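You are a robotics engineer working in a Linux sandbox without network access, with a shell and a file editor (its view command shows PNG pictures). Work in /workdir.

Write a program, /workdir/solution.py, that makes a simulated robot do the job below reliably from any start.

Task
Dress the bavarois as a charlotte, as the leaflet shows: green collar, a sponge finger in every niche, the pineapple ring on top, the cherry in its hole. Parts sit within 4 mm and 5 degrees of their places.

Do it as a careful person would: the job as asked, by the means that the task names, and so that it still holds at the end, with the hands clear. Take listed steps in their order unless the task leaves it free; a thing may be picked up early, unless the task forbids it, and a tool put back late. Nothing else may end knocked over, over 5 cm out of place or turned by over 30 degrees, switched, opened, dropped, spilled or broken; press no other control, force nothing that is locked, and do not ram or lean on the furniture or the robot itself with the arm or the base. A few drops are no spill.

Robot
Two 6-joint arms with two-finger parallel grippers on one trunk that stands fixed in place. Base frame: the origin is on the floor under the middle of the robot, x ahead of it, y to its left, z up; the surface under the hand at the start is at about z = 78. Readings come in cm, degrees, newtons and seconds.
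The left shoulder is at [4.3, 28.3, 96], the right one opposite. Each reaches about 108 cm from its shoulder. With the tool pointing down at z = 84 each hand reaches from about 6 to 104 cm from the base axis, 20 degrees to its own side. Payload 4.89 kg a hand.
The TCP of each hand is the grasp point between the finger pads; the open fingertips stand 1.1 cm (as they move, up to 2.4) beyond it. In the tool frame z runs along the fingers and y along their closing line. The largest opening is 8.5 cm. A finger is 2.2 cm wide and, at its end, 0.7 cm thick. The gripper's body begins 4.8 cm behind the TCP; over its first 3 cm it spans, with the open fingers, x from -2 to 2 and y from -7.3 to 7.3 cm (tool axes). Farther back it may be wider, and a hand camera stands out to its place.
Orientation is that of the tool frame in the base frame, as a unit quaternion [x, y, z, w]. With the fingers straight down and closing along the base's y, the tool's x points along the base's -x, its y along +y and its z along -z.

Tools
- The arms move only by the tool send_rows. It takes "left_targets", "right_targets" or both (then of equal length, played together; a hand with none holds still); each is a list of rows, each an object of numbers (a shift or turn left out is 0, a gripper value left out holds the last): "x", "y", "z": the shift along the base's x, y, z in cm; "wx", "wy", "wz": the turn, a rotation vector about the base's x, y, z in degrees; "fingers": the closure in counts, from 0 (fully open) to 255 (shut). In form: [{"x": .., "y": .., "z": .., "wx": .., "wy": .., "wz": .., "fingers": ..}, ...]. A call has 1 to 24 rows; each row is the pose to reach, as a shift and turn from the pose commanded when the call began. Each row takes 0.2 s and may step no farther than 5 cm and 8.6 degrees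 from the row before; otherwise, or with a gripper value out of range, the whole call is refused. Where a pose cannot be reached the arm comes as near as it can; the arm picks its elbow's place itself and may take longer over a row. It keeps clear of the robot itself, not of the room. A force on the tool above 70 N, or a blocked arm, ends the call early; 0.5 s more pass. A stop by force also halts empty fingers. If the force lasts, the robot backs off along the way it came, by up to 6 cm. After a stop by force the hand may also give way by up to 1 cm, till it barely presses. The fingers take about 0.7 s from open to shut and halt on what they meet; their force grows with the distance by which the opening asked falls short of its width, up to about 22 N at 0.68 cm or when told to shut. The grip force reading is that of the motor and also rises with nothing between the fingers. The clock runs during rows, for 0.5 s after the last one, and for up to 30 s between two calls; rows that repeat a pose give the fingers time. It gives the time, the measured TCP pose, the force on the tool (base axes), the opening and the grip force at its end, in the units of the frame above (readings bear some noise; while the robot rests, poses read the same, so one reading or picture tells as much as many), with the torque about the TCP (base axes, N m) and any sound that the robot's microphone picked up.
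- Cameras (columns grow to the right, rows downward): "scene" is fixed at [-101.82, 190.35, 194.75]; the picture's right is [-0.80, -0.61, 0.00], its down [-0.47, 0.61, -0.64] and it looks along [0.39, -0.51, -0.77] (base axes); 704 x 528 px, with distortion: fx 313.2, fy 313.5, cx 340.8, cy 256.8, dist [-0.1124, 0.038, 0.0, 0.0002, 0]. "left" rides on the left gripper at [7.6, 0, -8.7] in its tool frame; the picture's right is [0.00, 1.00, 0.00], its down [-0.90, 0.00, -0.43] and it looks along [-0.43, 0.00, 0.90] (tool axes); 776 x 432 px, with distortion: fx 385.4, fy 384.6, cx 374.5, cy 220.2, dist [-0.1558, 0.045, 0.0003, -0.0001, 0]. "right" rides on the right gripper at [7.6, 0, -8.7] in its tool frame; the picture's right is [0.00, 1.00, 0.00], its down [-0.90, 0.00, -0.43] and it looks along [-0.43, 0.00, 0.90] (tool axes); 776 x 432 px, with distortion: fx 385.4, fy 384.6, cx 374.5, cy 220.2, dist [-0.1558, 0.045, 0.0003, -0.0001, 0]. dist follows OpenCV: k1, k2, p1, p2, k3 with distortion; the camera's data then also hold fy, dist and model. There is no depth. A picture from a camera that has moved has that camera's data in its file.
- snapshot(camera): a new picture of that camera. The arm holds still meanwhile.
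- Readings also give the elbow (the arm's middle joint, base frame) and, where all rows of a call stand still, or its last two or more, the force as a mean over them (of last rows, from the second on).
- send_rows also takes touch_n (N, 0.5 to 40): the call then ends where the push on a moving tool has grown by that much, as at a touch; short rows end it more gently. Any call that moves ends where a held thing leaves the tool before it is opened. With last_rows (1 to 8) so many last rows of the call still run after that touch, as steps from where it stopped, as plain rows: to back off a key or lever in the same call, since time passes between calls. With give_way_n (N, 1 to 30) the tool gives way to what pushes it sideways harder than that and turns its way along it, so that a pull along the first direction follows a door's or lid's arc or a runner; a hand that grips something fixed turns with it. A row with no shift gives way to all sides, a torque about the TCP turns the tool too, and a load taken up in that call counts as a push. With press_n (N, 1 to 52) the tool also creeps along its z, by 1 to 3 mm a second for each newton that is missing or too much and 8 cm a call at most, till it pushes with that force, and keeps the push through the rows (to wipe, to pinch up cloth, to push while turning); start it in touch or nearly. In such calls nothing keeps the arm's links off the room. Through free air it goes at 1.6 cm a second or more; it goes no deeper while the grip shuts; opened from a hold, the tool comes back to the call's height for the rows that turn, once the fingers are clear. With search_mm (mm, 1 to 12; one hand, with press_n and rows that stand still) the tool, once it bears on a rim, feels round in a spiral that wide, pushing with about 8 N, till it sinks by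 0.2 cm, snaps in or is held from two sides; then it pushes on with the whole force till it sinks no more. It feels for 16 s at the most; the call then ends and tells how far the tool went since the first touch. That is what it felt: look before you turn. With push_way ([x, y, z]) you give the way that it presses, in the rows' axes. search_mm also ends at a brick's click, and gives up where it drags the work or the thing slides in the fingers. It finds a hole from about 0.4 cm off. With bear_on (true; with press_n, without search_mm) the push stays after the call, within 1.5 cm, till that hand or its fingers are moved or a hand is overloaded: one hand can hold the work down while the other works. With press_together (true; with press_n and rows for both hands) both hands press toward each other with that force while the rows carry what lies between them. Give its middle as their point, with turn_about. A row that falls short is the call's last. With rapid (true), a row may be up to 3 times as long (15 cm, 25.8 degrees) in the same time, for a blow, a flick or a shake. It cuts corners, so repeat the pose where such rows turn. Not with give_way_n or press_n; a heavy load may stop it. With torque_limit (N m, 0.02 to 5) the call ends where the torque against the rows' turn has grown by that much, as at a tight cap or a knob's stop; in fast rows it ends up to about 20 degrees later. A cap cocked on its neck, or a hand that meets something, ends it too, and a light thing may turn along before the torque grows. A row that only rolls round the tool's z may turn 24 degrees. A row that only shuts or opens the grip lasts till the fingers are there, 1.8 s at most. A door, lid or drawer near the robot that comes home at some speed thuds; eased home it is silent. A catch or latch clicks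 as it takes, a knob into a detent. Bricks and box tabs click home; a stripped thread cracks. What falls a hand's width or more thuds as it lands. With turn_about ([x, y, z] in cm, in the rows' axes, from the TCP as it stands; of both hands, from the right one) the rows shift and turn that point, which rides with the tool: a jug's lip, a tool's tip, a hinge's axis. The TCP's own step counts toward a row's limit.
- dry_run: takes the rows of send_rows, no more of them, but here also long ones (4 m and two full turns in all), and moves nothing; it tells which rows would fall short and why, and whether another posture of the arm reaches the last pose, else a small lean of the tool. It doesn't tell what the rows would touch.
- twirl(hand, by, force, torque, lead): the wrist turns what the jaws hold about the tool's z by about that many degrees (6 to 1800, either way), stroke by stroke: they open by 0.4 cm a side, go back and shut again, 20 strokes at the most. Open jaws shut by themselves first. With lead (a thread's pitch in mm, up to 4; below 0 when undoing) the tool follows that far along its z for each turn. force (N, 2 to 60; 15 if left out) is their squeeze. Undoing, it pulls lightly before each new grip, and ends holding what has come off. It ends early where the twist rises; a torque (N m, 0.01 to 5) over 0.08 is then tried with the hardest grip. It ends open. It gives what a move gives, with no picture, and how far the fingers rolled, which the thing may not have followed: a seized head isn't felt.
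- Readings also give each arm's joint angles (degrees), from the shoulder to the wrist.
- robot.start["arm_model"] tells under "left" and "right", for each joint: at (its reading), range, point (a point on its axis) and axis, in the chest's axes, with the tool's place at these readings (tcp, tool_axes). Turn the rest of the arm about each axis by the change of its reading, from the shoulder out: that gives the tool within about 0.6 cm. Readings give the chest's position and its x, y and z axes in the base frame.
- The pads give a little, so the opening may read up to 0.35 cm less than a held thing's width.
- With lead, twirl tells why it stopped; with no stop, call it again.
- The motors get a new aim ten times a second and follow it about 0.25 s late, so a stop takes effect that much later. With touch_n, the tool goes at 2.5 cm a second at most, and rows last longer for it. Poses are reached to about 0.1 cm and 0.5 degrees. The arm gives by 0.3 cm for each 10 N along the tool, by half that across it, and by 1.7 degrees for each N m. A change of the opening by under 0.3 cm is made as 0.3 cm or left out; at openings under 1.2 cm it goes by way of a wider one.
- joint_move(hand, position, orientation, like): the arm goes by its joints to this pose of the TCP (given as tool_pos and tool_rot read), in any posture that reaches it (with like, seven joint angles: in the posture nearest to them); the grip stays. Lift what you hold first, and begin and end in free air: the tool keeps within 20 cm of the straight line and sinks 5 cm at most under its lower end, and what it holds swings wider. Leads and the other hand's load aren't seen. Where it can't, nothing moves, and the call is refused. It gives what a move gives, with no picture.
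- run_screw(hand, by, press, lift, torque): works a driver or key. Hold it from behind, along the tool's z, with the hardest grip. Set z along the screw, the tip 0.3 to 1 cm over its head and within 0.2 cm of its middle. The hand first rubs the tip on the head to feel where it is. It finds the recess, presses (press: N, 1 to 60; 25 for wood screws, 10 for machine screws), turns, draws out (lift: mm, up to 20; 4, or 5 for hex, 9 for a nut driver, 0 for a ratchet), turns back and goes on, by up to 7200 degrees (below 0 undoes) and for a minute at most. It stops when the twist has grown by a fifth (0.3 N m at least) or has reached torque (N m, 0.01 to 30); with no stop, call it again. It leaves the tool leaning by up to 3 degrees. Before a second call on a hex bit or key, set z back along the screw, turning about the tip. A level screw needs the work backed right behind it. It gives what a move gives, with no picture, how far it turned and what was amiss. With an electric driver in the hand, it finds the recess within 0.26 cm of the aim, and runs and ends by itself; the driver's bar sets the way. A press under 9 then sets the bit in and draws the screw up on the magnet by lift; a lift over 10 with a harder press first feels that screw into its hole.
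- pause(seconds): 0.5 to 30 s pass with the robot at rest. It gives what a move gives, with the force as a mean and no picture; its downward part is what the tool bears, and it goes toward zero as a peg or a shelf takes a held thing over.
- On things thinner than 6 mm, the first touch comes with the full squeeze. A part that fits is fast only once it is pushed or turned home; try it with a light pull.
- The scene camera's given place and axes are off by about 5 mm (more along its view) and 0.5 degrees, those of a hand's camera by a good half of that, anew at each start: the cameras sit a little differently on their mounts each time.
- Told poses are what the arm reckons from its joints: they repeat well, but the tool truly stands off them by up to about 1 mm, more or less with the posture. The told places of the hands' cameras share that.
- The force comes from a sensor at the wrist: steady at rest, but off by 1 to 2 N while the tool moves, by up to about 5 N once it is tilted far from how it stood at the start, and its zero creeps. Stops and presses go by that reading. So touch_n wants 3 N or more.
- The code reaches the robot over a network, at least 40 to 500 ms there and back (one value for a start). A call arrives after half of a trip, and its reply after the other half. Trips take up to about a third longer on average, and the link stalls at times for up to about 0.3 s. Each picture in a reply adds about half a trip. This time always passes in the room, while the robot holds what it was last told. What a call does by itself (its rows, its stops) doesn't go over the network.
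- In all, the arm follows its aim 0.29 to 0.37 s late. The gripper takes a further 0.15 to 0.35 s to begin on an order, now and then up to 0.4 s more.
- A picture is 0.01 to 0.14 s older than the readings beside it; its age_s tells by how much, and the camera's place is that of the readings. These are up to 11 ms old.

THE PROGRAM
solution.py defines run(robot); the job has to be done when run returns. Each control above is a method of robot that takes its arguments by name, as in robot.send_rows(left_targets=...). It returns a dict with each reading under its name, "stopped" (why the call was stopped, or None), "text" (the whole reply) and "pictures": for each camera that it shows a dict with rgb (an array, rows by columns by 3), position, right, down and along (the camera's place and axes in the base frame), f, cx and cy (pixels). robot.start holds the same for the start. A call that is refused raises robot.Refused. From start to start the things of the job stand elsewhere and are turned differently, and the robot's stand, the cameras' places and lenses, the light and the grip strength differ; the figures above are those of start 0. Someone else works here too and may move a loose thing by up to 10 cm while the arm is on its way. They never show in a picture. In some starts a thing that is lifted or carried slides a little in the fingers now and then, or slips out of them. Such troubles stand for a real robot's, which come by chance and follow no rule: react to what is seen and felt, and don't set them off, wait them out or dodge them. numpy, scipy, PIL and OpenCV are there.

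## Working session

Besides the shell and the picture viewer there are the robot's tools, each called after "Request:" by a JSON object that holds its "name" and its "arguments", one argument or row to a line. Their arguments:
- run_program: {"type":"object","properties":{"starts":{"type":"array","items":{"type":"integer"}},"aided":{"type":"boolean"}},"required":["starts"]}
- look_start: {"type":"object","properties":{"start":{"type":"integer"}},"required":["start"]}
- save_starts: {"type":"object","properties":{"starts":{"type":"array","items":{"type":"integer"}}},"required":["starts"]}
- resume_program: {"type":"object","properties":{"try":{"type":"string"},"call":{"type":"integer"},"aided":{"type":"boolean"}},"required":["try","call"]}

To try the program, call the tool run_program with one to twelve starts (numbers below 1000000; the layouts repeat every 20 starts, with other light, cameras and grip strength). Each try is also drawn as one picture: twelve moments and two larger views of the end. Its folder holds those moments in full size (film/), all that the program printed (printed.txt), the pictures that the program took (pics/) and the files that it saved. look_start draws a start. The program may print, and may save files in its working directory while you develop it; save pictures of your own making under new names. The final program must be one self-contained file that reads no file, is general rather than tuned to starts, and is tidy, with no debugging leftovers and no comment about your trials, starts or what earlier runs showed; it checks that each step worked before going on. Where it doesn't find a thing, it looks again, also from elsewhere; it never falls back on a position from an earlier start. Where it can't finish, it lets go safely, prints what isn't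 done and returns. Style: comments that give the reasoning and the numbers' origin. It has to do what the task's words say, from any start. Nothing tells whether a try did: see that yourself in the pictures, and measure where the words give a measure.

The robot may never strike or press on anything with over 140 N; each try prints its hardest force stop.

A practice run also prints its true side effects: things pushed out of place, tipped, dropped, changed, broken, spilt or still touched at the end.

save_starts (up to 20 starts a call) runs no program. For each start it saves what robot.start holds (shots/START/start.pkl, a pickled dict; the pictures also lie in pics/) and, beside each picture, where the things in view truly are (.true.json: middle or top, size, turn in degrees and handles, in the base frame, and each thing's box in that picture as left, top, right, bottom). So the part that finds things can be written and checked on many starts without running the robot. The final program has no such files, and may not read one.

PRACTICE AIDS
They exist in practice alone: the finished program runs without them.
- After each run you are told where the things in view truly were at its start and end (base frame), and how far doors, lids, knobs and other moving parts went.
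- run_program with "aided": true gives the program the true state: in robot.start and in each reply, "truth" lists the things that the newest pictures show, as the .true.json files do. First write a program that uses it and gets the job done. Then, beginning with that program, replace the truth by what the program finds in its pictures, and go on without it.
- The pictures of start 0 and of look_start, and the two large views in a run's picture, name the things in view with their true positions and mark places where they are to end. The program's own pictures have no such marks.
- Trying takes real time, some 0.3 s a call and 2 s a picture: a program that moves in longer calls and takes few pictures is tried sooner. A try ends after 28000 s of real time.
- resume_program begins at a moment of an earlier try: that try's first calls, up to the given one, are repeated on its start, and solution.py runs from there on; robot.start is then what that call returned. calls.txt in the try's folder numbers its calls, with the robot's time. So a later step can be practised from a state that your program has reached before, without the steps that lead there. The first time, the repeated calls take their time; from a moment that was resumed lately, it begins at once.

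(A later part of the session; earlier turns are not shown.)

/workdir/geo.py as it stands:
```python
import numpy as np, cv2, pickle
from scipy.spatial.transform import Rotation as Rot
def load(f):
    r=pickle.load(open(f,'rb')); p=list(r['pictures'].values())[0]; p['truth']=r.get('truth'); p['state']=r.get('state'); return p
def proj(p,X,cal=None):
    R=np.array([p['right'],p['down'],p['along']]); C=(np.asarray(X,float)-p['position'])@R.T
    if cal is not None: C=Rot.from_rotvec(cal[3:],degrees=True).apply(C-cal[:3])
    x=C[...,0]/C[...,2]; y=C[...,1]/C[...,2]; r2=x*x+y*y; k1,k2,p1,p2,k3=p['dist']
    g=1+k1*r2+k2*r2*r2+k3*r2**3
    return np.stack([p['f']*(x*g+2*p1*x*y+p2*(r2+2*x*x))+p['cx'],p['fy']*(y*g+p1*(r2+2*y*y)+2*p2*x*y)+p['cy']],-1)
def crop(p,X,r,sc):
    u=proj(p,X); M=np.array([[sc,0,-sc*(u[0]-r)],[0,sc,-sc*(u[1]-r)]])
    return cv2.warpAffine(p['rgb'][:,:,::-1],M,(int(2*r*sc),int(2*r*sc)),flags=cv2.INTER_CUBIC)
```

View /workdir/a.png

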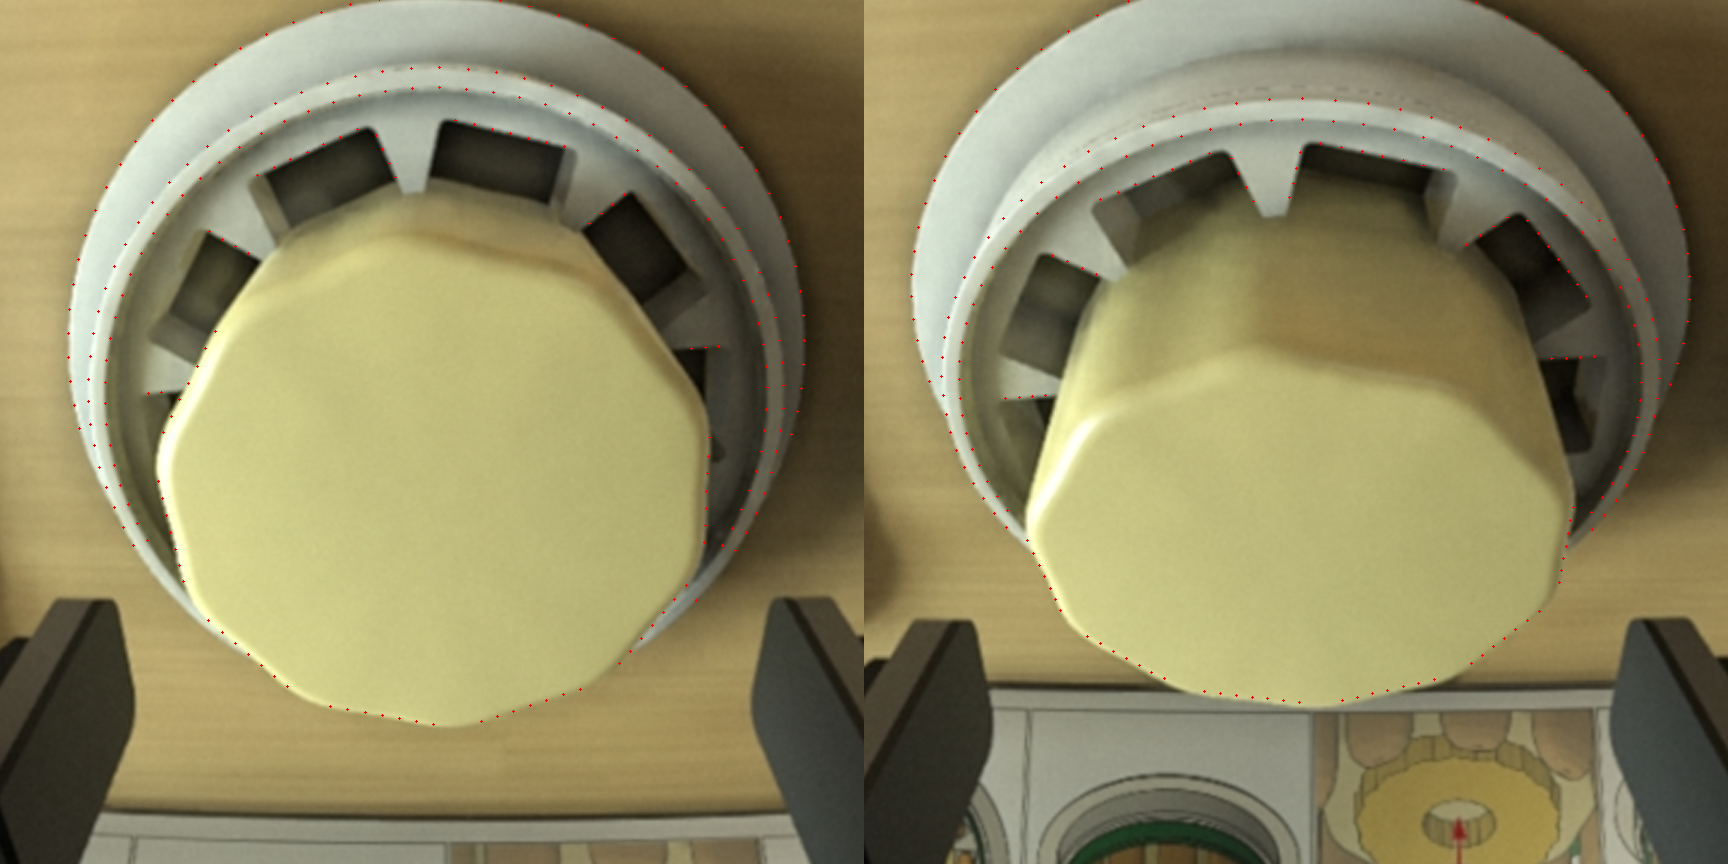

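```bash
cd /workdir; cat > lib1.py <<'E'
import numpy as np, cv2, pickle, time
from scipy.spatial.transform import Rotation as Rot
DOWN=Rot.from_quat([0,1,0,0])
LOG=open('log.txt','w')
def log(*a): print(*a,file=LOG,flush=True)
def ori(yaw=0,pitch=0,roll=0):
    return Rot.from_euler('z',yaw,degrees=True)*Rot.from_euler('y',-pitch,degrees=True)*Rot.from_euler('x',roll,degrees=True)*DOWN
def cnt(w): return int(round(np.clip(255*(1-w/8.5),0,255)))
def tip(w): return 1.1-4.4+np.sqrt(5.75**2-(w/2-0.56)**2)
class H:
    def __init__(s,robot):
        s.r=robot; s.last=robot.start; s.n=0; s.cmd={h:s.pose(h) for h in('left','right')}
    def pose(s,h):
        return np.array(s.last[h+'_tool_pos']),Rot.from_quat(s.last[h+'_tool_rot'])
    def go(s,h,p=None,R=None,w=None,step=3,astep=8,hold=0,**kw):
        p0,R0=s.cmd[h]
        p=p0 if p is None else np.array(p,float); R=R0 if R is None else R
        d=p-p0; wv=(R*R0.inv()).as_rotvec(degrees=True)
        n=int(max(1,np.ceil(np.linalg.norm(d)/step),np.ceil(np.linalg.norm(wv)/astep)))
        if n+hold>24:
            s.go(h,p0+d/2,Rot.from_rotvec(wv/2,degrees=True)*R0,w,step,astep,0,**kw)
            if s.last['stopped']: return s.last
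            return s.go(h,p,R,w,step,astep,hold,**kw)
        rows=[]
        for i in list(range(1,n+1))+[n]*hold:
            a=i/n
            row=dict(zip(('x','y','z','wx','wy','wz'),map(float,np.r_[d*a,wv*a])))
            if w is not None: row['fingers']=cnt(w)
            rows.append(row)
        L=s.last=s.r.send_rows(**{h+'_targets':rows},**kw)
        s.cmd[h]=s.pose(h) if L['stopped'] else (p,R)
        log('go',h[0],np.round(p,2),'err',np.round(L[h+'_tool_pos']-p,2),np.round((Rot.from_quat(L[h+'_tool_rot'])*R.inv()).as_rotvec(degrees=True),1),'F',L[h+'_force'],'w',w,L[h+'_width'],L[h+'_finger_force'],L['stopped'] or '',{k:v for k,v in L.items() if 'sound' in k or 'hear' in k} or '')
        return s.last
    def snap(s,h,name=None):
        r=s.r.snapshot(camera=h)
        s.n+=1
        r['state']={k:v for k,v in s.last.items() if k not in('pictures','truth')}
        pickle.dump(r,open(f'snap_{name or s.n}.pkl','wb'))
        s.truth=r.get('truth')
        return r
def tr(T,name,near=None):
    c=[t for t in T if t['name']==name]
    if near is not None: c.sort(key=lambda t:np.linalg.norm(np.array(t['centre'])-near))
    return c[0] if c else None
def brief(t): return None if t is None else (t['name'],t['centre'],t['yaw'],t['tilt'])
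E
cat > ex3.py <<'E'
def run(robot):
    h=H(robot); T=robot.start['truth']
    d=tr(T,'bavarois dish'); D=np.array(d['centre']); D[2]=78
    # the jaws, seen from the other hand
    h.go('left',[48,8,100],ori(90),w=1.2)
    h.go('right',[48,-6,94],ori(90,55)); h.snap('right','jaw0')
    h.go('left',[48,8,100],ori(0),w=1.2); h.snap('right','jaw1')
    h.go('right',[50,-30,100],ori())
    h.go('left',[48,25,105],ori(0),w=2.6)
    C=np.array(tr(T,'green collar')['centre']); R='right'
    g=np.array([0,-6.9,1.1-1.1+tip(0.3)])
    h.go(R,C+g+[0,0,4],w=2); h.snap(R,'c0'); h.go(R,C+g,step=1,touch_n=5)
    for w in (0.6,0.3,0.2,0.1,0): h.go(R,w=w,hold=2)
    h.go(R,C+g+[0,0,8],step=1.5); h.snap(R,'c1'); log(brief(tr(h.truth,'green collar')))
    S=D+[0,0,2.8+1.1]
    h.go(R,S+g+[0,0,6]); h.snap(R,'c2'); log(brief(tr(h.truth,'green collar')))
    h.go(R,S+g+[0,0,1.2],step=1,touch_n=4); h.snap(R,'c3')
    h.go(R,S+g+[0,0,-0.3],step=0.15,touch_n=3); log(h.last['text'][:300]); h.snap(R,'c4'); log(brief(tr(h.truth,'green collar')))
    h.go(R,w=0.9,hold=2); h.go(R,S+g+[0,0,7],step=1.5); h.snap(R,'c5'); log(brief(tr(h.truth,'green collar')))
    P=np.array(tr(T,'pineapple ring')['centre']); g=np.array([0,0,-0.4+tip(7.4)])
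    h.go(R,P+g+[0,0,9],w=8.5); h.go(R,P+g+[0,0,3]); h.snap(R,'r0'); h.go(R,P+g,step=1,touch_n=5)
    for w in (7.8,7.4,7.1,6.8,6.4): h.go(R,w=w,hold=2)
    h.go(R,P+g+[0,0,9],step=1.5); h.snap(R,'r1'); log(brief(tr(h.truth,'pineapple ring')))
    S=D+[0,0,6.9+0.6]
    h.go(R,S+g+[0,0,2]); h.snap(R,'r2'); h.go(R,S+g+[0,0,-0.3],step=0.15,touch_n=3); h.go(R,w=8.5,hold=2); h.go(R,S+g+[0,0,7],step=1.5); h.snap(R,'r3'); log(brief(tr(h.truth,'pineapple ring')))
    h.go(R,[50,-30,100])
    L='left'
    F=[t for t in T if t['name']=='sponge finger']
    for k,ws in enumerate([(1.6,1.25,0.9,0),(1.6,1.1),(1.0,)]):
        f=F[k]; P=np.array(f['centre']); g=np.array([0,0,4.25-1.8+tip(1.2)])
        h.go(L,P+g+[0,0,8],ori(f['yaw']),w=2.4); h.snap(L,f'f{k}0'); h.go(L,P+g,step=1.5,touch_n=5)
        for w in ws: h.go(L,w=w,hold=2)
        h.go(L,P+g+[0,0,10.5],step=1.5); h.snap(L,f'f{k}1'); log(brief(tr(h.truth,'sponge finger',P+[0,0,10])))
        a=d['yaw']+36*(k+1); e=np.array([np.cos(np.radians(a)),np.sin(np.radians(a)),0])
        S=D+e*5.75+[0,0,0.9+4.25]
        h.go(L,S+g+[0,0,10.4],ori(a)); h.go(L,S+g+[0,0,6.6]); h.snap(L,f'f{k}2'); log(brief(tr(h.truth,'sponge finger',S+[0,0,6])))
        h.go(L,S+g+[0,0,2.6],step=1,touch_n=4); h.snap(L,f'f{k}3')
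        h.go(L,S+g+[0,0,-0.4],step=0.2,touch_n=3); h.snap(L,f'f{k}4')
        h.go(L,w=1.9,hold=2); h.go(L,S+g+[0,0,9],step=1.5); h.snap(L,f'f{k}5'); log(S.round(2),a,brief(tr(h.truth,'sponge finger',S)))
    h.go(L,[48,25,105],ori(0))
    P=np.array(tr(T,'cocktail cherry')['centre']); g=np.array([0,0,-0.35+tip(2.2)])
    h.go(R,P+g+[0,0,14],w=3.6); h.go(R,P+g+[0,0,3]); h.snap(R,'k0'); h.go(R,P+g,step=1,touch_n=5)
    for w in (2.6,2.2,1.9,1.5): h.go(R,w=w,hold=2)
    h.go(R,P+g+[0,0,12],step=1.5); h.snap(R,'k1'); log(brief(tr(h.truth,'cocktail cherry')))
    S=D+[0,0,6.9+1]
    h.go(R,S+g+[0,0,4]); h.snap(R,'k2'); h.go(R,S+g+[0,0,0.3],step=0.2,touch_n=3); h.snap(R,'k3'); h.go(R,w=3,hold=2); h.go(R,S+g+[0,0,7],step=1.5); h.snap(R,'k4'); log(brief(tr(h.truth,'cocktail cherry')))
E
cat lib1.py ex3.py > solution.py
```

```text
(no output)
```

Request:
{"name": "run_program", "arguments": {
  "starts": [1],
  "aided": true
}}

```text
start 1: the program ran to its end; ended at 175 s after 114 calls; force stops 0; side effects: sponge finger broken; picture: runs/004_start1/film.png
truly, at the start (base frame, cm): bavarois dish middle [63.7, -2.9, 81.4], turned -93.0 degrees; sponge finger middle [57.4, 31.6, 83.0], turned -95.0 degrees; sponge finger middle [57.0, 27.1, 83.0], turned -95.0 degrees; sponge finger middle [56.6, 22.5, 83.0], turned -95.0 degrees; sponge finger middle [56.2, 17.9, 83.0], turned -95.0 degrees; sponge finger middle [55.8, 13.3, 83.0], turned -95.0 degrees; sponge finger middle [62.9, 31.2, 83.0], turned -95.0 degrees; sponge finger middle [62.5, 26.6, 83.0], turned -95.0 degrees; sponge finger middle [62.2, 22.0, 83.0], turned -95.0 degrees; sponge finger middle [61.8, 17.4, 83.0], turned -95.0 degrees; sponge finger middle [61.4, 12.8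, 83.0], turned -95.0 degrees; green collar middle [56.5, -42.1, 80.1], turned -37.0 degrees; pineapple ring middle [62.6, -21.7, 79.6], turned -96.0 degrees; cocktail cherry middle [46.2, 2.8, 79.0], turned -44.0 degrees; biscuit holder middle [59.4, 22.2, 79.5], turned -95.0 degrees; garnish board middle [58.2, -30.1, 78.5], turned -96.0 degrees
truly, at the end (base frame, cm): bavarois dish middle [63.7, -2.7, 81.4], turned -92.0 degrees; sponge finger middle [795.0, -6355.0, -5995.8], turned -95.0 degrees; sponge finger middle [74.1, -5.8, 79.0], turned -172.0 degrees; sponge finger middle [73.2, 0.1, 81.5], turned -167.0 degrees; sponge finger middle [56.2, 17.9, 83.0], turned -95.0 degrees; sponge finger middle [55.8, 13.3, 83.0], turned -95.0 degrees; sponge finger middle [62.9, 31.2, 83.0], turned -95.0 degrees; sponge finger middle [62.5, 26.6, 83.0], turned -95.0 degrees; sponge finger middle [62.2, 22.0, 83.0], turned -95.0 degrees; sponge finger middle [61.8, 17.4, 83.0], turned -95.0 degrees; sponge finger middle [61.4, 12.8, 83.0], turned -95.0 degrees; green collar middle [63.7, -2.8, 81.9], turned -36.0 degrees; pineapple ring middle [63.8, -3.0, 85.5], turned -96.0 degrees; cocktail cherry middle [63.7, -3.0, 85.9], turned -43.0 degrees; leaflet middle [85.5, -1.5, 91.3], turned -90.0 degrees; biscuit holder middle [59.4, 22.2, 79.5], turned -95.0 degrees
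truly, parts that move: kitchen scale tare button slides from 0 (shut) to 2 (open) mm: -0 at the start, -0 to -0 on the way, -0 at the end
```

```bash
cd /workdir; cat runs/004_start1/log.txt | grep -v '^left_\|^right_' | sed 's/  */ /g' | cut -c1-210
```

```text
go l [ 48. 8. 100.] err [-0.02 -0.01 0.05] [0.2 0.2 0. ] F [-0.3, 1.3, -0.6] w 1.2 1.24 0.0 
go r [48. -6. 94.] err [0.02 0.05 0.01] [-0. -0.2 -0.2] F [-5.2, 1.7, 2.6] w None 8.52 0.0 
go l [ 48. 8. 100.] err [-0.01 0.01 0.05] [ 0. -0.1 0. ] F [0.0, 0.9, -0.3] w 1.2 1.24 0.1 
go r [ 50. -30. 100.] err [-0.02 0.02 0.04] [ 0. -0.3 -0.1] F [0.1, -0.6, 0.0] w None 8.52 0.0 
go l [ 48. 25. 105.] err [-0.01 0. 0.01] [-0.2 -0.2 0.1] F [-0.3, 1.3, -1.7] w 2.6 2.64 0.1 
go r [ 56.5 -49. 86.54] err [-0.04 0.03 -0.05] [0. 0.1 0. ] F [-0.3, -0.2, 0.2] w 2 2.01 0.1 
go r [ 56.5 -49. 82.54] err [-0.03 0.02 0.04] [-0.1 0. 0. ] F [0.4, -0.2, 0.1] w None 2.01 0.0 
go r [ 56.5 -49. 82.54] err [-0.04 0.02 0.03] [-0.1 0. 0. ] F [0.3, -0.1, 0.3] w 0.6 0.65 0.1 
go r [ 56.5 -49. 82.54] err [-0.04 0.02 0.03] [-0.1 0. 0. ] F [0.5, -0.1, 0.1] w 0.3 0.36 0.1 
go r [ 56.5 -49. 82.54] err [-0.04 0.02 0.03] [-0.1 0. 0. ] F [0.4, -0.3, 0.3] w 0.2 0.36 0.0 
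go r [ 56.5 -49. 82.54] err [-0.04 0.02 0.03] [-0.1 0. 0. ] F [0.4, -0.2, 0.2] w 0.1 0.27 22.4 
go r [ 56.5 -49. 82.54] err [-0.04 0.02 0.04] [-0.1 0. 0. ] F [0.4, -0.1, 0.2] w 0 0.27 22.4 
go r [ 56.5 -49. 90.54] err [ 0. 0.01 -0.04] [-0.1 0. 0. ] F [0.1, -0.5, -0.5] w None 0.27 22.3 
('green collar', [56.5, -42.2, 88.0], -37.0, 0)
go r [63.7 -9.8 90.34] err [-0.01 0.02 -0.07] [-0.2 0.2 0. ] F [0.2, -0.3, -0.5] w None 0.27 23.1 
('green collar', [63.7, -3.0, 87.8], -37.0, 1)
go r [63.7 -9.8 85.54] err [ 0.02 0. -0.03] [-0.2 0.1 0. ] F [-0.2, -0.1, -0.3] w None 0.27 22.9 
go r [63.7 -9.8 84.04] err [0.01 0.03 0.33] [-0.1 0.1 0. ] F [-0.6, 0.1, 0.1] w None 0.24 22.6 stopped in row 10 (right hand): the force on the tool changed by as much as was asked; the commanded pose now lies 
time_s: 39.1
('green collar', [63.7, -3.0, 81.9], -37.0, 0)
go r [63.71 -9.77 84.37] err [-0.01 0. 0. ] [0. 0. 0.] F [-0.4, -0.3, 0.0] w 0.9 1.0 0.1 
go r [63.7 -9.8 91.34] err [-0.02 0. 0. ] [0. 0. 0.] F [0.1, 0.1, 0.0] w None 1.0 0.0 
('green collar', [63.7, -2.8, 81.9], -36.0, 0)
go r [ 62.6 -21.7 89.72] err [ 0.01 -0.05 -0.05] [ 0.3 0. -0. ] F [0.2, -0.1, 0.0] w 8.5 8.52 0.1 
go r [ 62.6 -21.7 83.72] err [-0.03 -0.02 -0.04] [ 0.2 0.1 -0. ] F [-0.4, -0.1, -0.2] w None 8.48 0.0 
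go r [ 62.6 -21.7 80.72] err [-0.03 -0.02 -0.01] [ 0.2 0. -0. ] F [0.3, -0.2, 0.1] w None 8.48 0.0 
go r [ 62.6 -21.7 80.72] err [-0.03 -0.02 -0.02] [ 0.2 0. -0. ] F [0.0, -0.3, 0.2] w 7.8 7.8 0.0 
go r [ 62.6 -21.7 80.72] err [-0.03 -0.01 -0.01] [ 0.2 0. -0. ] F [-0.1, -0.1, 0.2] w 7.4 7.4 0.2 
go r [ 62.6 -21.7 80.72] err [-0.03 -0.02 0.03] [ 0.2 0. -0. ] F [0.2, -0.6, 1.2] w 7.1 7.16 3.9 
go r [ 62.6 -21.7 80.72] err [-0.03 -0.04 0.05] [ 0.2 0. -0. ] F [0.1, -0.6, 1.6] w 6.8 7.0 8.8 
go r [ 62.6 -21.7 80.72] err [-0.03 -0.05 0.09] [ 0.1 -0. -0. ] F [-0.5, -0.3, 3.3] w 6.4 6.8 15.1 
go r [ 62.6 -21.7 89.72] err [-0.02 -0.02 -0.04] [ 0.1 -0. -0. ] F [-0.1, 0.1, -0.6] w None 6.77 15.1 
('pineapple ring', [62.6, -21.8, 88.5], -96.0, 0)
go r [63.7 -2.9 88.62] err [-0.02 0.01 -0.1 ] [ 0. 0.1 -0. ] F [0.0, -0.5, -0.2] w None 6.77 14.8 
go r [63.7 -2.9 86.32] err [ 0.04 -0.01 0.4 ] [0. 0. 0.] F [-0.3, -0.2, 0.7] w None 6.8 14.7 stopped in row 16 (right hand): the force on the tool changed by as much as was asked; the commanded pose now lies on
go r [63.74 -2.91 86.72] err [0. 0. 0.01] [0. 0. 0.] F [-0.2, -0.2, 0.0] w 8.5 8.52 0.1 
go r [63.7 -2.9 93.62] err [-0.05 0.01 -0.02] [ 0.1 -0. -0. ] F [-0.2, 0.0, 0.0] w None 8.52 0.0 
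('pineapple ring', [63.8, -3.0, 85.5], -96.0, 0)
go r [ 50. -30. 100.] err [-0.09 -0.02 0. ] [ 0.2 -0.1 -0. ] F [-0.4, -0.2, 0.0] w None 8.52 0.0 
go l [57.4 31.6 95.9] err [-0.04 0.01 -0.01] [-0.2 0.3 -0. ] F [0.7, 0.1, -0.3] w 2.4 2.31 0.0 
go l [57.4 31.6 87.9] err [-0.01 -0.01 -0.03] [-0.2 0.3 0.1] F [0.1, 0.6, 0.4] w None 2.31 0.0 
go l [57.4 31.6 87.9] err [-0.01 0.01 0.03] [-0.2 0.3 0.1] F [0.3, 0.1, 0.5] w 1.6 1.63 0.0 
go l [57.4 31.6 87.9] err [-0.01 0.01 0.03] [-0.2 0.3 0.1] F [0.4, 0.3, 0.4] w 1.25 1.24 0.0 
go l [57.4 31.6 87.9] err [-0.01 0.01 0.03] [-0.2 0.3 0.1] F [0.0, 0.5, 0.5] w 0.9 1.21 10.8 
go l [57.4 31.6 87.9] err [-0.01 0.01 0.02] [-0.2 0.3 0.1] F [0.1, 0.6, 0.4] w 0 0.83 18.6 {'heard': 'crash'}
go l [57.4 31.6 98.4] err [-0.03 -0.01 0.01] [-0.2 0.3 0.1] F [0.2, 1.0, -0.7] w None 0.83 18.3 
('sponge finger', [57.0, 27.1, 83.0], -95.0, 0)
go l [66.83 -7.72 98.45] err [-0.05 -0.03 -0.04] [-0.2 0.1 0.3] F [0.9, 0.8, -0.2] w None 0.83 18.2 
go l [66.83 -7.72 94.65] err [-0.04 -0.02 0. ] [-0.3 0. 0.3] F [1.2, 1.3, 0.5] w None 0.83 18.6 
('sponge finger', [61.4, 12.8, 83.0], -95.0, 0)
go l [66.83 -7.72 90.65] err [-0.04 -0.02 0.02] [-0.3 0. 0.3] F [-0.2, 1.2, 0.2] w None 0.83 17.7 
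go l [66.83 -7.72 87.65] err [-0.07 -0.04 0. ] [-0.3 0. 0.3] F [1.2, 0.6, -0.7] w None 0.83 18.4 
go l [66.83 -7.72 87.65] err [-0.07 -0.04 0. ] [-0.3 0. 0.3] F [0.9, 0.6, -0.5] w 1.9 1.92 0.0 
go l [66.83 -7.72 97.05] err [-0.04 -0.05 0.01] [-0.4 -0. 0.2] F [0.3, 0.6, -0.9] w None 1.92 0.1 
[66.83 -7.72 83.15] -57.0 ('sponge finger', [61.4, 12.8, 83.0], -95.0, 0)
go l [57. 27.1 95.9] err [-0.02 0.01 0. ] [-0.3 -0.2 0.1] F [0.9, 0.9, 0.3] w 2.4 2.45 0.1 
go l [57. 27.1 87.9] err [-0.02 -0.03 -0.01] [-0. -0.2 0.1] F [0.9, 0.7, 0.0] w None 2.45 0.1 
go l [57. 27.1 87.9] err [-0.02 -0.03 -0.02] [-0. -0.2 0.1] F [1.1, 0.7, 0.2] w 1.6 1.63 0.1 
go l [57. 27.1 87.9] err [-0.02 -0.03 -0.02] [-0. -0.2 0.1] F [1.0, 0.4, 0.1] w 1.1 1.21 1.5 
go l [57. 27.1 98.4] err [-0.02 -0.01 0. ] [-0. -0.2 0.1] F [0.6, 0.8, -0.6] w None 1.21 0.8 
('sponge finger', [57.0, 27.1, 93.6], -95.0, 0)
go l [69.07 -4.96 98.45] err [-0.07 -0.05 0.01] [-0.2 0. 0. ] F [-0.1, 1.0, -0.9] w None 1.21 1.4 
go l [69.07 -4.96 94.65] err [-0.05 -0.01 -0.06] [-0.3 0.1 -0.1] F [1.2, 0.1, 0.0] w None 1.21 1.2 
('sponge finger', [69.0, -5.0, 89.8], -21.0, 1)
go l [69.07 -4.96 90.65] err [-0.02 -0.05 3.13] [-0.3 0.1 -0.1] F [-0.5, 0.6, -1.4] w None 1.21 1.6 stopped in row 2 (left hand): the force on the tool changed by as much as was asked; the commanded pose now li
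go l [69.06 -4.99 90.71] err [ 0.04 -0.03 2.57] [0. 0. 0.] F [0.9, 1.1, -0.5] w None 1.21 1.5 stopped in row 5 (left hand): the force on the tool changed by as much as was asked; the commanded pose now lies on 
go l [69.1 -5.02 93.28] err [ 0. 0.1 -0.01] [0. 0. 0.] F [0.7, 1.1, -0.1] w 1.9 1.89 0.1 
go l [69.07 -4.96 97.05] err [-0.09 0.07 0.04] [0. 0. 0.] F [0.5, 0.4, 0.0] w None 1.89 0.0 
[69.07 -4.96 83.15] -21.0 ('sponge finger', [74.1, -5.8, 79.0], -172.0, 90)
go l [56.6 22.5 95.9] err [-0.06 0. 0.03] [-0.4 -0.4 0.2] F [0.7, 0.4, -0.6] w 2.4 2.4 0.0 
go l [56.6 22.5 87.9] err [-0.04 0.06 0.02] [-0.3 -0.3 0.4] F [1.3, 1.2, 0.2] w None 2.4 0.0 
go l [56.6 22.5 87.9] err [-0.04 0.06 0.02] [-0.3 -0.3 -0.1] F [0.9, 0.4, 0.4] w 1.0 1.21 5.4 
go l [56.6 22.5 98.4] err [-0.04 0.09 0.02] [-0.3 -0.3 -0.1] F [1.1, 1.2, 0.0] w None 1.21 4.8 
('sponge finger', [56.6, 22.5, 93.6], -95.0, 0)
go l [69.25 -1.41 98.45] err [-0.05 0.04 0.01] [ 0.3 0.2 -0.2] F [-0.2, 0.8, 0.0] w None 1.21 5.2 
go l [69.25 -1.41 94.65] err [-0.03 0.06 0.07] [ 0.3 0. -0.1] F [1.7, 0.9, -0.3] w None 1.21 5.2 
('sponge finger', [69.3, -1.3, 89.8], 15.0, 0)
go l [69.25 -1.41 90.65] err [-0.01 0.08 3.26] [ 0.3 0. -0.1] F [1.0, 0.8, -0.5] w None 1.21 7.9 stopped in row 2 (left hand): the force on the tool changed by as much as was asked; the commanded pose now lies 
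go l [69.25 -1.37 90.78] err [0.01 0.03 3.11] [0. 0. 0.] F [1.0, 1.1, 0.2] w None 1.21 7.8 stopped in row 3 (left hand): the force on the tool changed by as much as was asked; the commanded pose now lies on the
go l [69.26 -1.34 93.89] err [-0.01 0. 0. ] [ 0. -0. 0.5] F [0.3, 1.4, -0.6] w 1.9 1.96 0.1 
go l [69.25 -1.41 97.05] err [-0.07 -0.04 0. ] [ 0. -0. 0.5] F [0.5, 0.0, -0.6] w None 1.96 0.1 
[69.25 -1.41 83.15] 15.0 ('sponge finger', [73.2, 0.1, 81.5], -167.0, 139)
go l [ 48. 25. 105.] err [-0.08 -0.04 0. ] [ 0.1 -0.1 0.1] F [0.7, 0.6, -1.1] w None 1.96 0.1 
go r [46.2 2.8 95.07] err [-0.04 0.02 -0.02] [ 0.1 -0. -0.1] F [-0.3, -0.6, -0.3] w 3.6 3.6 0.1 
go r [46.2 2.8 84.07] err [-0.04 0.01 -0.08] [ 0.2 0.1 -0.1] F [-0.5, -0.5, 0.1] w None 3.6 0.0 
go r [46.2 2.8 81.07] err [-0.04 0. -0.02] [ 0.2 -0. -0.1] F [0.2, -0.4, 0.2] w None 3.6 0.1 
go r [46.2 2.8 81.07] err [-0.04 -0.01 -0.02] [ 0.2 -0. -0.1] F [0.0, -0.5, 0.1] w 2.6 2.6 0.0 
go r [46.2 2.8 81.07] err [-0.04 -0.01 -0.02] [ 0.2 -0. -0.1] F [0.0, -0.2, 0.1] w 2.2 2.19 0.0 
go r [46.2 2.8 81.07] err [-0.04 -0.01 -0.01] [ 0.2 -0. -0.1] F [-0.2, -0.3, 0.1] w 1.9 2.04 5.0 
go r [46.2 2.8 81.07] err [-0.04 -0.01 -0.01] [ 0.2 -0. -0.1] F [-0.1, -0.4, 0.0] w 1.5 1.92 14.1 
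go r [46.2 2.8 93.07] err [-0.05 0. -0.04] [ 0.2 0.1 -0.1] F [-0.4, -0.1, -0.4] w None 1.92 14.3 
('cocktail cherry', [46.2, 2.7, 91.0], -44.0, 0)
go r [63.7 -2.9 91.97] err [-0.06 -0.06 -0.03] [ 0.2 0. -0. ] F [-0.2, -0.3, -0.1] w None 1.92 14.4 
go r [63.7 -2.9 88.27] err [-0.03 -0.01 0.17] [ 0.2 -0. -0.1] F [-0.4, -0.7, 0.7] w None 1.92 14.8 stopped in row 19 (right hand): the force on the tool changed by as much as was asked; the commanded pose now l
go r [63.67 -2.91 88.44] err [0. 0. 0.] [0. 0. 0.] F [-0.5, -0.5, -0.1] w 3 3.04 0.1 
go r [63.7 -2.9 94.97] err [-0.04 0.01 -0. ] [0. 0. 0.] F [-0.3, -0.2, 0.1] w None 3.04 0.1 
('cocktail cherry', [63.7, -3.0, 85.9], -43.0, 0)
```

```bash
cd /workdir; grep -m1 stopped runs/004_start1/log.txt | cut -c130-; cat > sn.py <<'E'
import sys,cv2,numpy as np
from geo import load
# sn.py run cols scale names
run,cols,sc=sys.argv[1],int(sys.argv[2]),float(sys.argv[3]); ims=[]
for n in sys.argv[4:]:
    i=load(f'runs/{run}/snap_{n}.pkl')['rgb'][:,:,::-1]; i=(255*(i/255.)**0.8).astype(np.uint8)
    i=cv2.resize(i,None,fx=sc,fy=sc,interpolation=cv2.INTER_CUBIC if sc>1 else cv2.INTER_AREA); cv2.putText(i,n,(3,14),0,0.5,(255,255,0),1); ims.append(i)
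while len(ims)%cols: ims.append(ims[0]*0)
cv2.imwrite('a.png',np.vstack([np.hstack(ims[i:i+cols]) for i in range(0,len(ims),cols)]))
E
python3 sn.py 004_start1 3 0.85 jaw0 jaw1 c1 c2 c4 r1 f20 f21 f22 k0 k1 k3
```

```text
: the force on the tool changed by as much as was asked; the commanded pose now lies on the row's line, as far along as the tool got 
```

View /workdir/a.png

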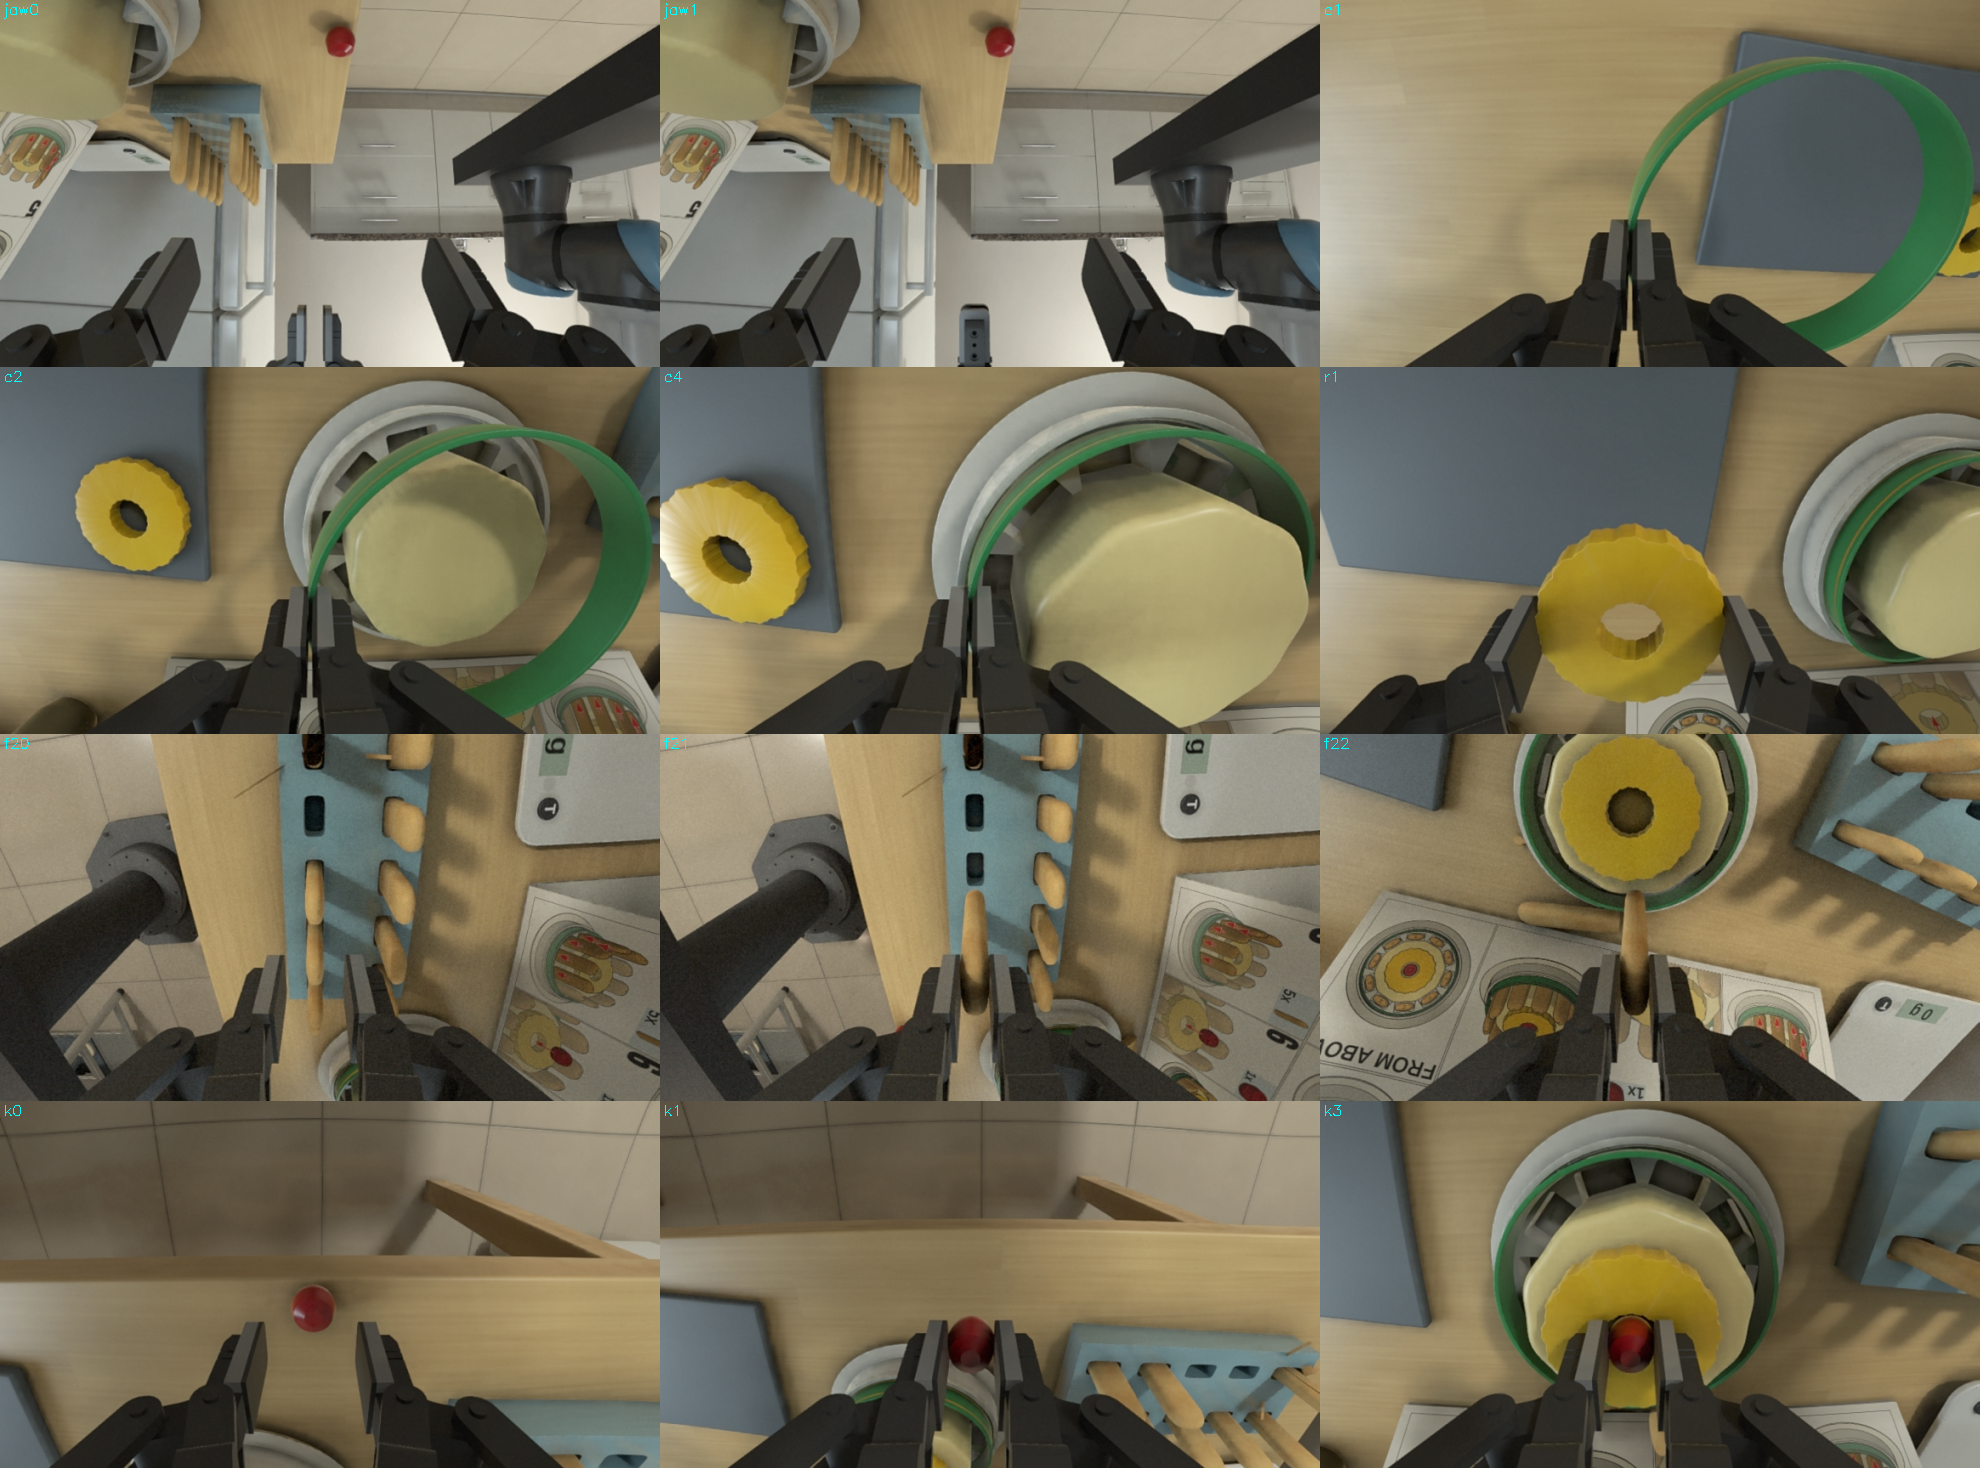

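```bash
cd /workdir; python3 - <<'E'
from geo import *
p=load('runs/004_start1/snap_jaw0.pkl')
# ortho view on plane y=8-1.1
S=90; xs=np.arange(-4,4,1/S); zs=np.arange(4,-3,-1/S)
X,Z=np.meshgrid(xs,zs); P=np.stack([48+X,0*X+6.9,100+Z],-1); u=proj(p,P).astype(np.float32)
im=cv2.remap(p['rgb'][:,:,::-1],u[...,0],u[...,1],cv2.INTER_CUBIC); im=(255*(im/255.)**0.6).astype(np.uint8)
for x in range(-4,4): cv2.line(im,((x+4)*S,0),((x+4)*S,700),(0,0,255),1)
for z in range(-3,4): cv2.line(im,(0,(4-z)*S),(800,(4-z)*S),(0,0,255),1); cv2.putText(im,str(z),(2,(4-z)*S-2),0,0.5,(255,0,0))
q=load('runs/004_start1/snap_c4.pkl')['rgb'][200:432,250:515,::-1]; q=cv2.resize((255*(q/255.)**0.6).astype(np.uint8),(720,630),interpolation=cv2.INTER_CUBIC)
cv2.imwrite('a.png',np.hstack([im,q]))
E
```

```text
(no output)
```

View /workdir/a.png

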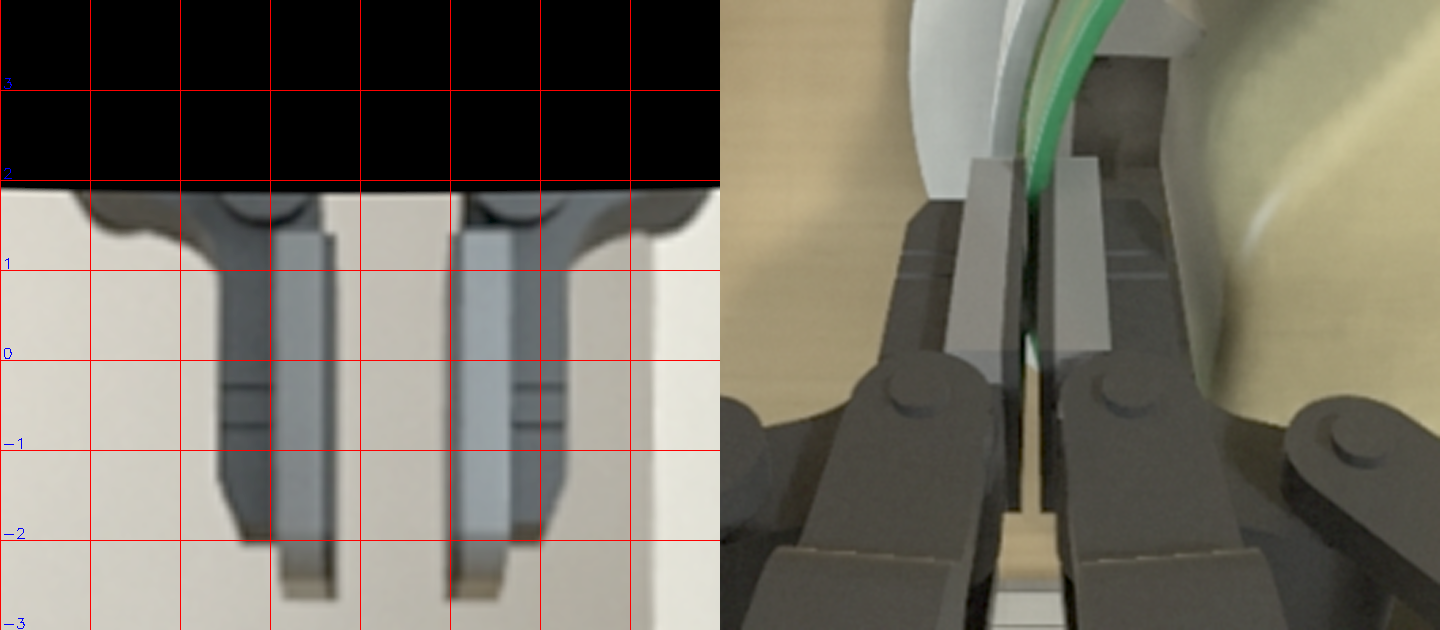

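```bash
cd /workdir; cat > ex4.py <<'E'
def wrap(a,p=180): return (a+p/2)%p-p/2
def reach(hand,p): return np.hypot(p[0]-6,p[1]-(42 if hand=='left' else -42))
def run(robot):
    h=H(robot); W={}
    def upd(T):
        for t in T:
            if t['name'] in('bavarois dish','green collar','pineapple ring','cocktail cherry','biscuit holder'):
                o=W.get(t['name']); W[t['name']]=t
                if o and np.linalg.norm(np.array(o['centre'])-t['centre'])>0.5 and t['name']!=held[0]: log('!!MOVED',brief(o),brief(t),h.last['time_s'])
    held=[None]
    def snap(hand,n): h.snap(hand,n); upd(h.truth)
    def inhand(hand,name,tag,near=None):
        p,R=h.pose(hand); t=tr(h.last['truth'] if tag.endswith('*') else h.truth,name,p-[0,0,5])
        if t: log('##',tag,name,R.inv().apply(np.array(t['centre'])-p).round(1),'tilt',t['tilt'],'yaw',t['yaw'],h.last[hand+'_width'],h.last[hand+'_finger_force'])
    upd(robot.start['truth']); R='right'
    def dish():
        d=W['bavarois dish']; D=np.array(d['centre']); D[2]=78; return D,d['yaw']
    h.go('left',[42,30,106])
    def approach(name,g,Rr,w,n):
        for k in range(3):
            C=np.array(W[name]['centre']); h.go(R,[*(C+g)[:2],96],Rr,w=w); h.go(R,C+g+[0,0,5]); snap(R,n)
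            if np.linalg.norm(C-W[name]['centre'])<0.2: return C
    g=np.array([0,-6.9,1.1-1.1+tip(0.3)])
    C=approach('green collar',g,ori(),2.4,'c0'); held[0]='green collar'
    top=1.1
    if W['green collar']['tilt']>2: g[2]-=0.5
    h.go(R,C+g,step=1,touch_n=5); h.go(R,w=0,hold=2)
    h.go(R,C+g+[0,0,10],step=1.5); snap(R,'c1'); inhand(R,'green collar','lift')
    D,yaw=dish(); a=wrap(yaw+90,36); Rz=Rot.from_euler('z',a,degrees=True); g=Rz.apply(g)
    S=D+[0,0,2.8+1.1]
    h.go(R,S+g+[0,0,7],ori(a)); snap(R,'c2'); inhand(R,'green collar','hover')
    D,yaw=dish(); S=D+[0,0,2.8+1.1]; off=np.array(W['green collar']['centre'])-h.pose(R)[0]; g=-off
    h.go(R,S+g+[0,0,1.5],step=1,touch_n=4)
    h.go(R,S+g+[0,-0.1,-0.3],step=0.2,touch_n=3); inhand(R,'green collar','down*')
    h.go(R,w=1.25,hold=2); h.go(R,h.cmd[R][0]+[0,-0.2,0.3]); h.go(R,h.cmd[R][0]+[0,0,11],step=1.5); snap(R,'c5'); log('##',brief(W['green collar']),brief(W['bavarois dish'])); held[0]=None
    g=np.array([0,0,-0.4+tip(7.4)]); P=approach('pineapple ring',g,ori(),8.5,'r0'); held[0]='pineapple ring'
    h.go(R,P+g,step=1,touch_n=5); h.go(R,w=7.0,hold=2)
    h.go(R,P+g+[0,0,11],step=1.5); snap(R,'r1'); inhand(R,'pineapple ring','lift')
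    D,yaw=dish(); S=D+[0,0,6.9+0.6]
    h.go(R,S+g+[0,0,3]); snap(R,'r2'); inhand(R,'pineapple ring','hover'); h.go(R,S+g+[0,0,-0.2],step=0.3,touch_n=3); h.go(R,w=8.5,hold=2); h.go(R,S+g+[0,0,10],step=1.5); snap(R,'r3'); log('##',brief(W['pineapple ring']),brief(W['bavarois dish'])); held[0]=None
    park={'left':[42,32,104],'right':[42,-36,104]}
    h.go(R,park[R]); cur=None
    slots=[(i,j) for i in(-2.8,2.8) for j in(-9.2,-4.6,0,4.6,9.2)]
    def slotpos(s):
        t=W['biscuit holder']; return np.array(t['centre'])+Rot.from_euler('z',t['yaw'],degrees=True).apply([s[1],s[0],3.55])
    for k in range(10):
        D,yaw=dish(); a=wrap(yaw+90,36)-90+36*k; e=np.array([np.cos(np.radians(a)),np.sin(np.radians(a)),0]); S=D+e*5.75+[0,0,0.9+4.25]
        L='left' if reach('left',S)<85.5 else 'right'
        if cur and cur!=L: h.go(cur,park[cur],ori())
        cur=L
        s=(min if L=='right' else max)(slots,key=lambda s:reach('right',slotpos(s))); slots.remove(s)
        g=np.array([0,0,4.25-1.8+tip(1.2)])
        for _ in range(2):
            P=slotpos(s); fy=W['biscuit holder']['yaw']; ty=wrap(a+90)
            fy=fy if ty<0 else fy+180
            h.go(L,P+g+[0,0,10],ori(fy),w=2.4); h.go(L,P+g+[0,0,5]); snap(L,f'f{k}0')
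            if np.linalg.norm(P-slotpos(s))<0.2: break
        log('## pre',P.round(1),brief(tr(h.truth,'sponge finger',P)))
        h.go(L,P+g,step=1.5,touch_n=5); h.go(L,w=1.0,hold=2)
        h.go(L,P+g+[0,0,10],step=1.5); inhand(L,'sponge finger','lift*')
        h.go(L,S+g+[0,0,9.8],ori(ty)); snap(L,f'f{k}2'); inhand(L,'sponge finger','hover')
        h.go(L,S+g+[0,0,2.8],step=1,touch_n=4); inhand(L,'sponge finger','low*')
        if not h.last['stopped']: h.go(L,S+g+[0,0,-0.4],step=0.3,touch_n=3)
        inhand(L,'sponge finger','down*')
        h.go(L,w=1.7,hold=2); h.go(L,S+g+[0,0,3],step=1); h.go(L,S+g+[0,0,9.8]); snap(L,f'f{k}5'); t=tr(h.truth,'sponge finger',S); log('## put',k,L,(np.array(t['centre'])-S).round(1),round(wrap(t['yaw']-ty)),t['tilt'],t['foot_top_z'],brief(W['bavarois dish']))
    if cur=='left': h.go(cur,park[cur],ori())
    g=np.array([0,0,-0.35+tip(2.2)]); P=approach('cocktail cherry',g,ori(),3.6,'k0'); held[0]='cocktail cherry'
    h.go(R,P+g,step=1,touch_n=5); h.go(R,w=1.9,hold=2)
    h.go(R,P+g+[0,0,12],step=1.5); snap(R,'k1'); inhand(R,'cocktail cherry','lift')
    D,yaw=dish(); S=D+[0,0,6.9+1]
    h.go(R,S+g+[0,0,5]); snap(R,'k2'); inhand(R,'cocktail cherry','hover'); h.go(R,S+g+[0,0,0.3],step=0.3,touch_n=3); h.go(R,w=3,hold=2); h.go(R,S+g+[0,0,7],step=1.5); snap(R,'k4'); log('##',brief(W['cocktail cherry']),brief(W['bavarois dish']))
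E
cat lib1.py ex4.py > solution.py
```

```text
(no output)
```

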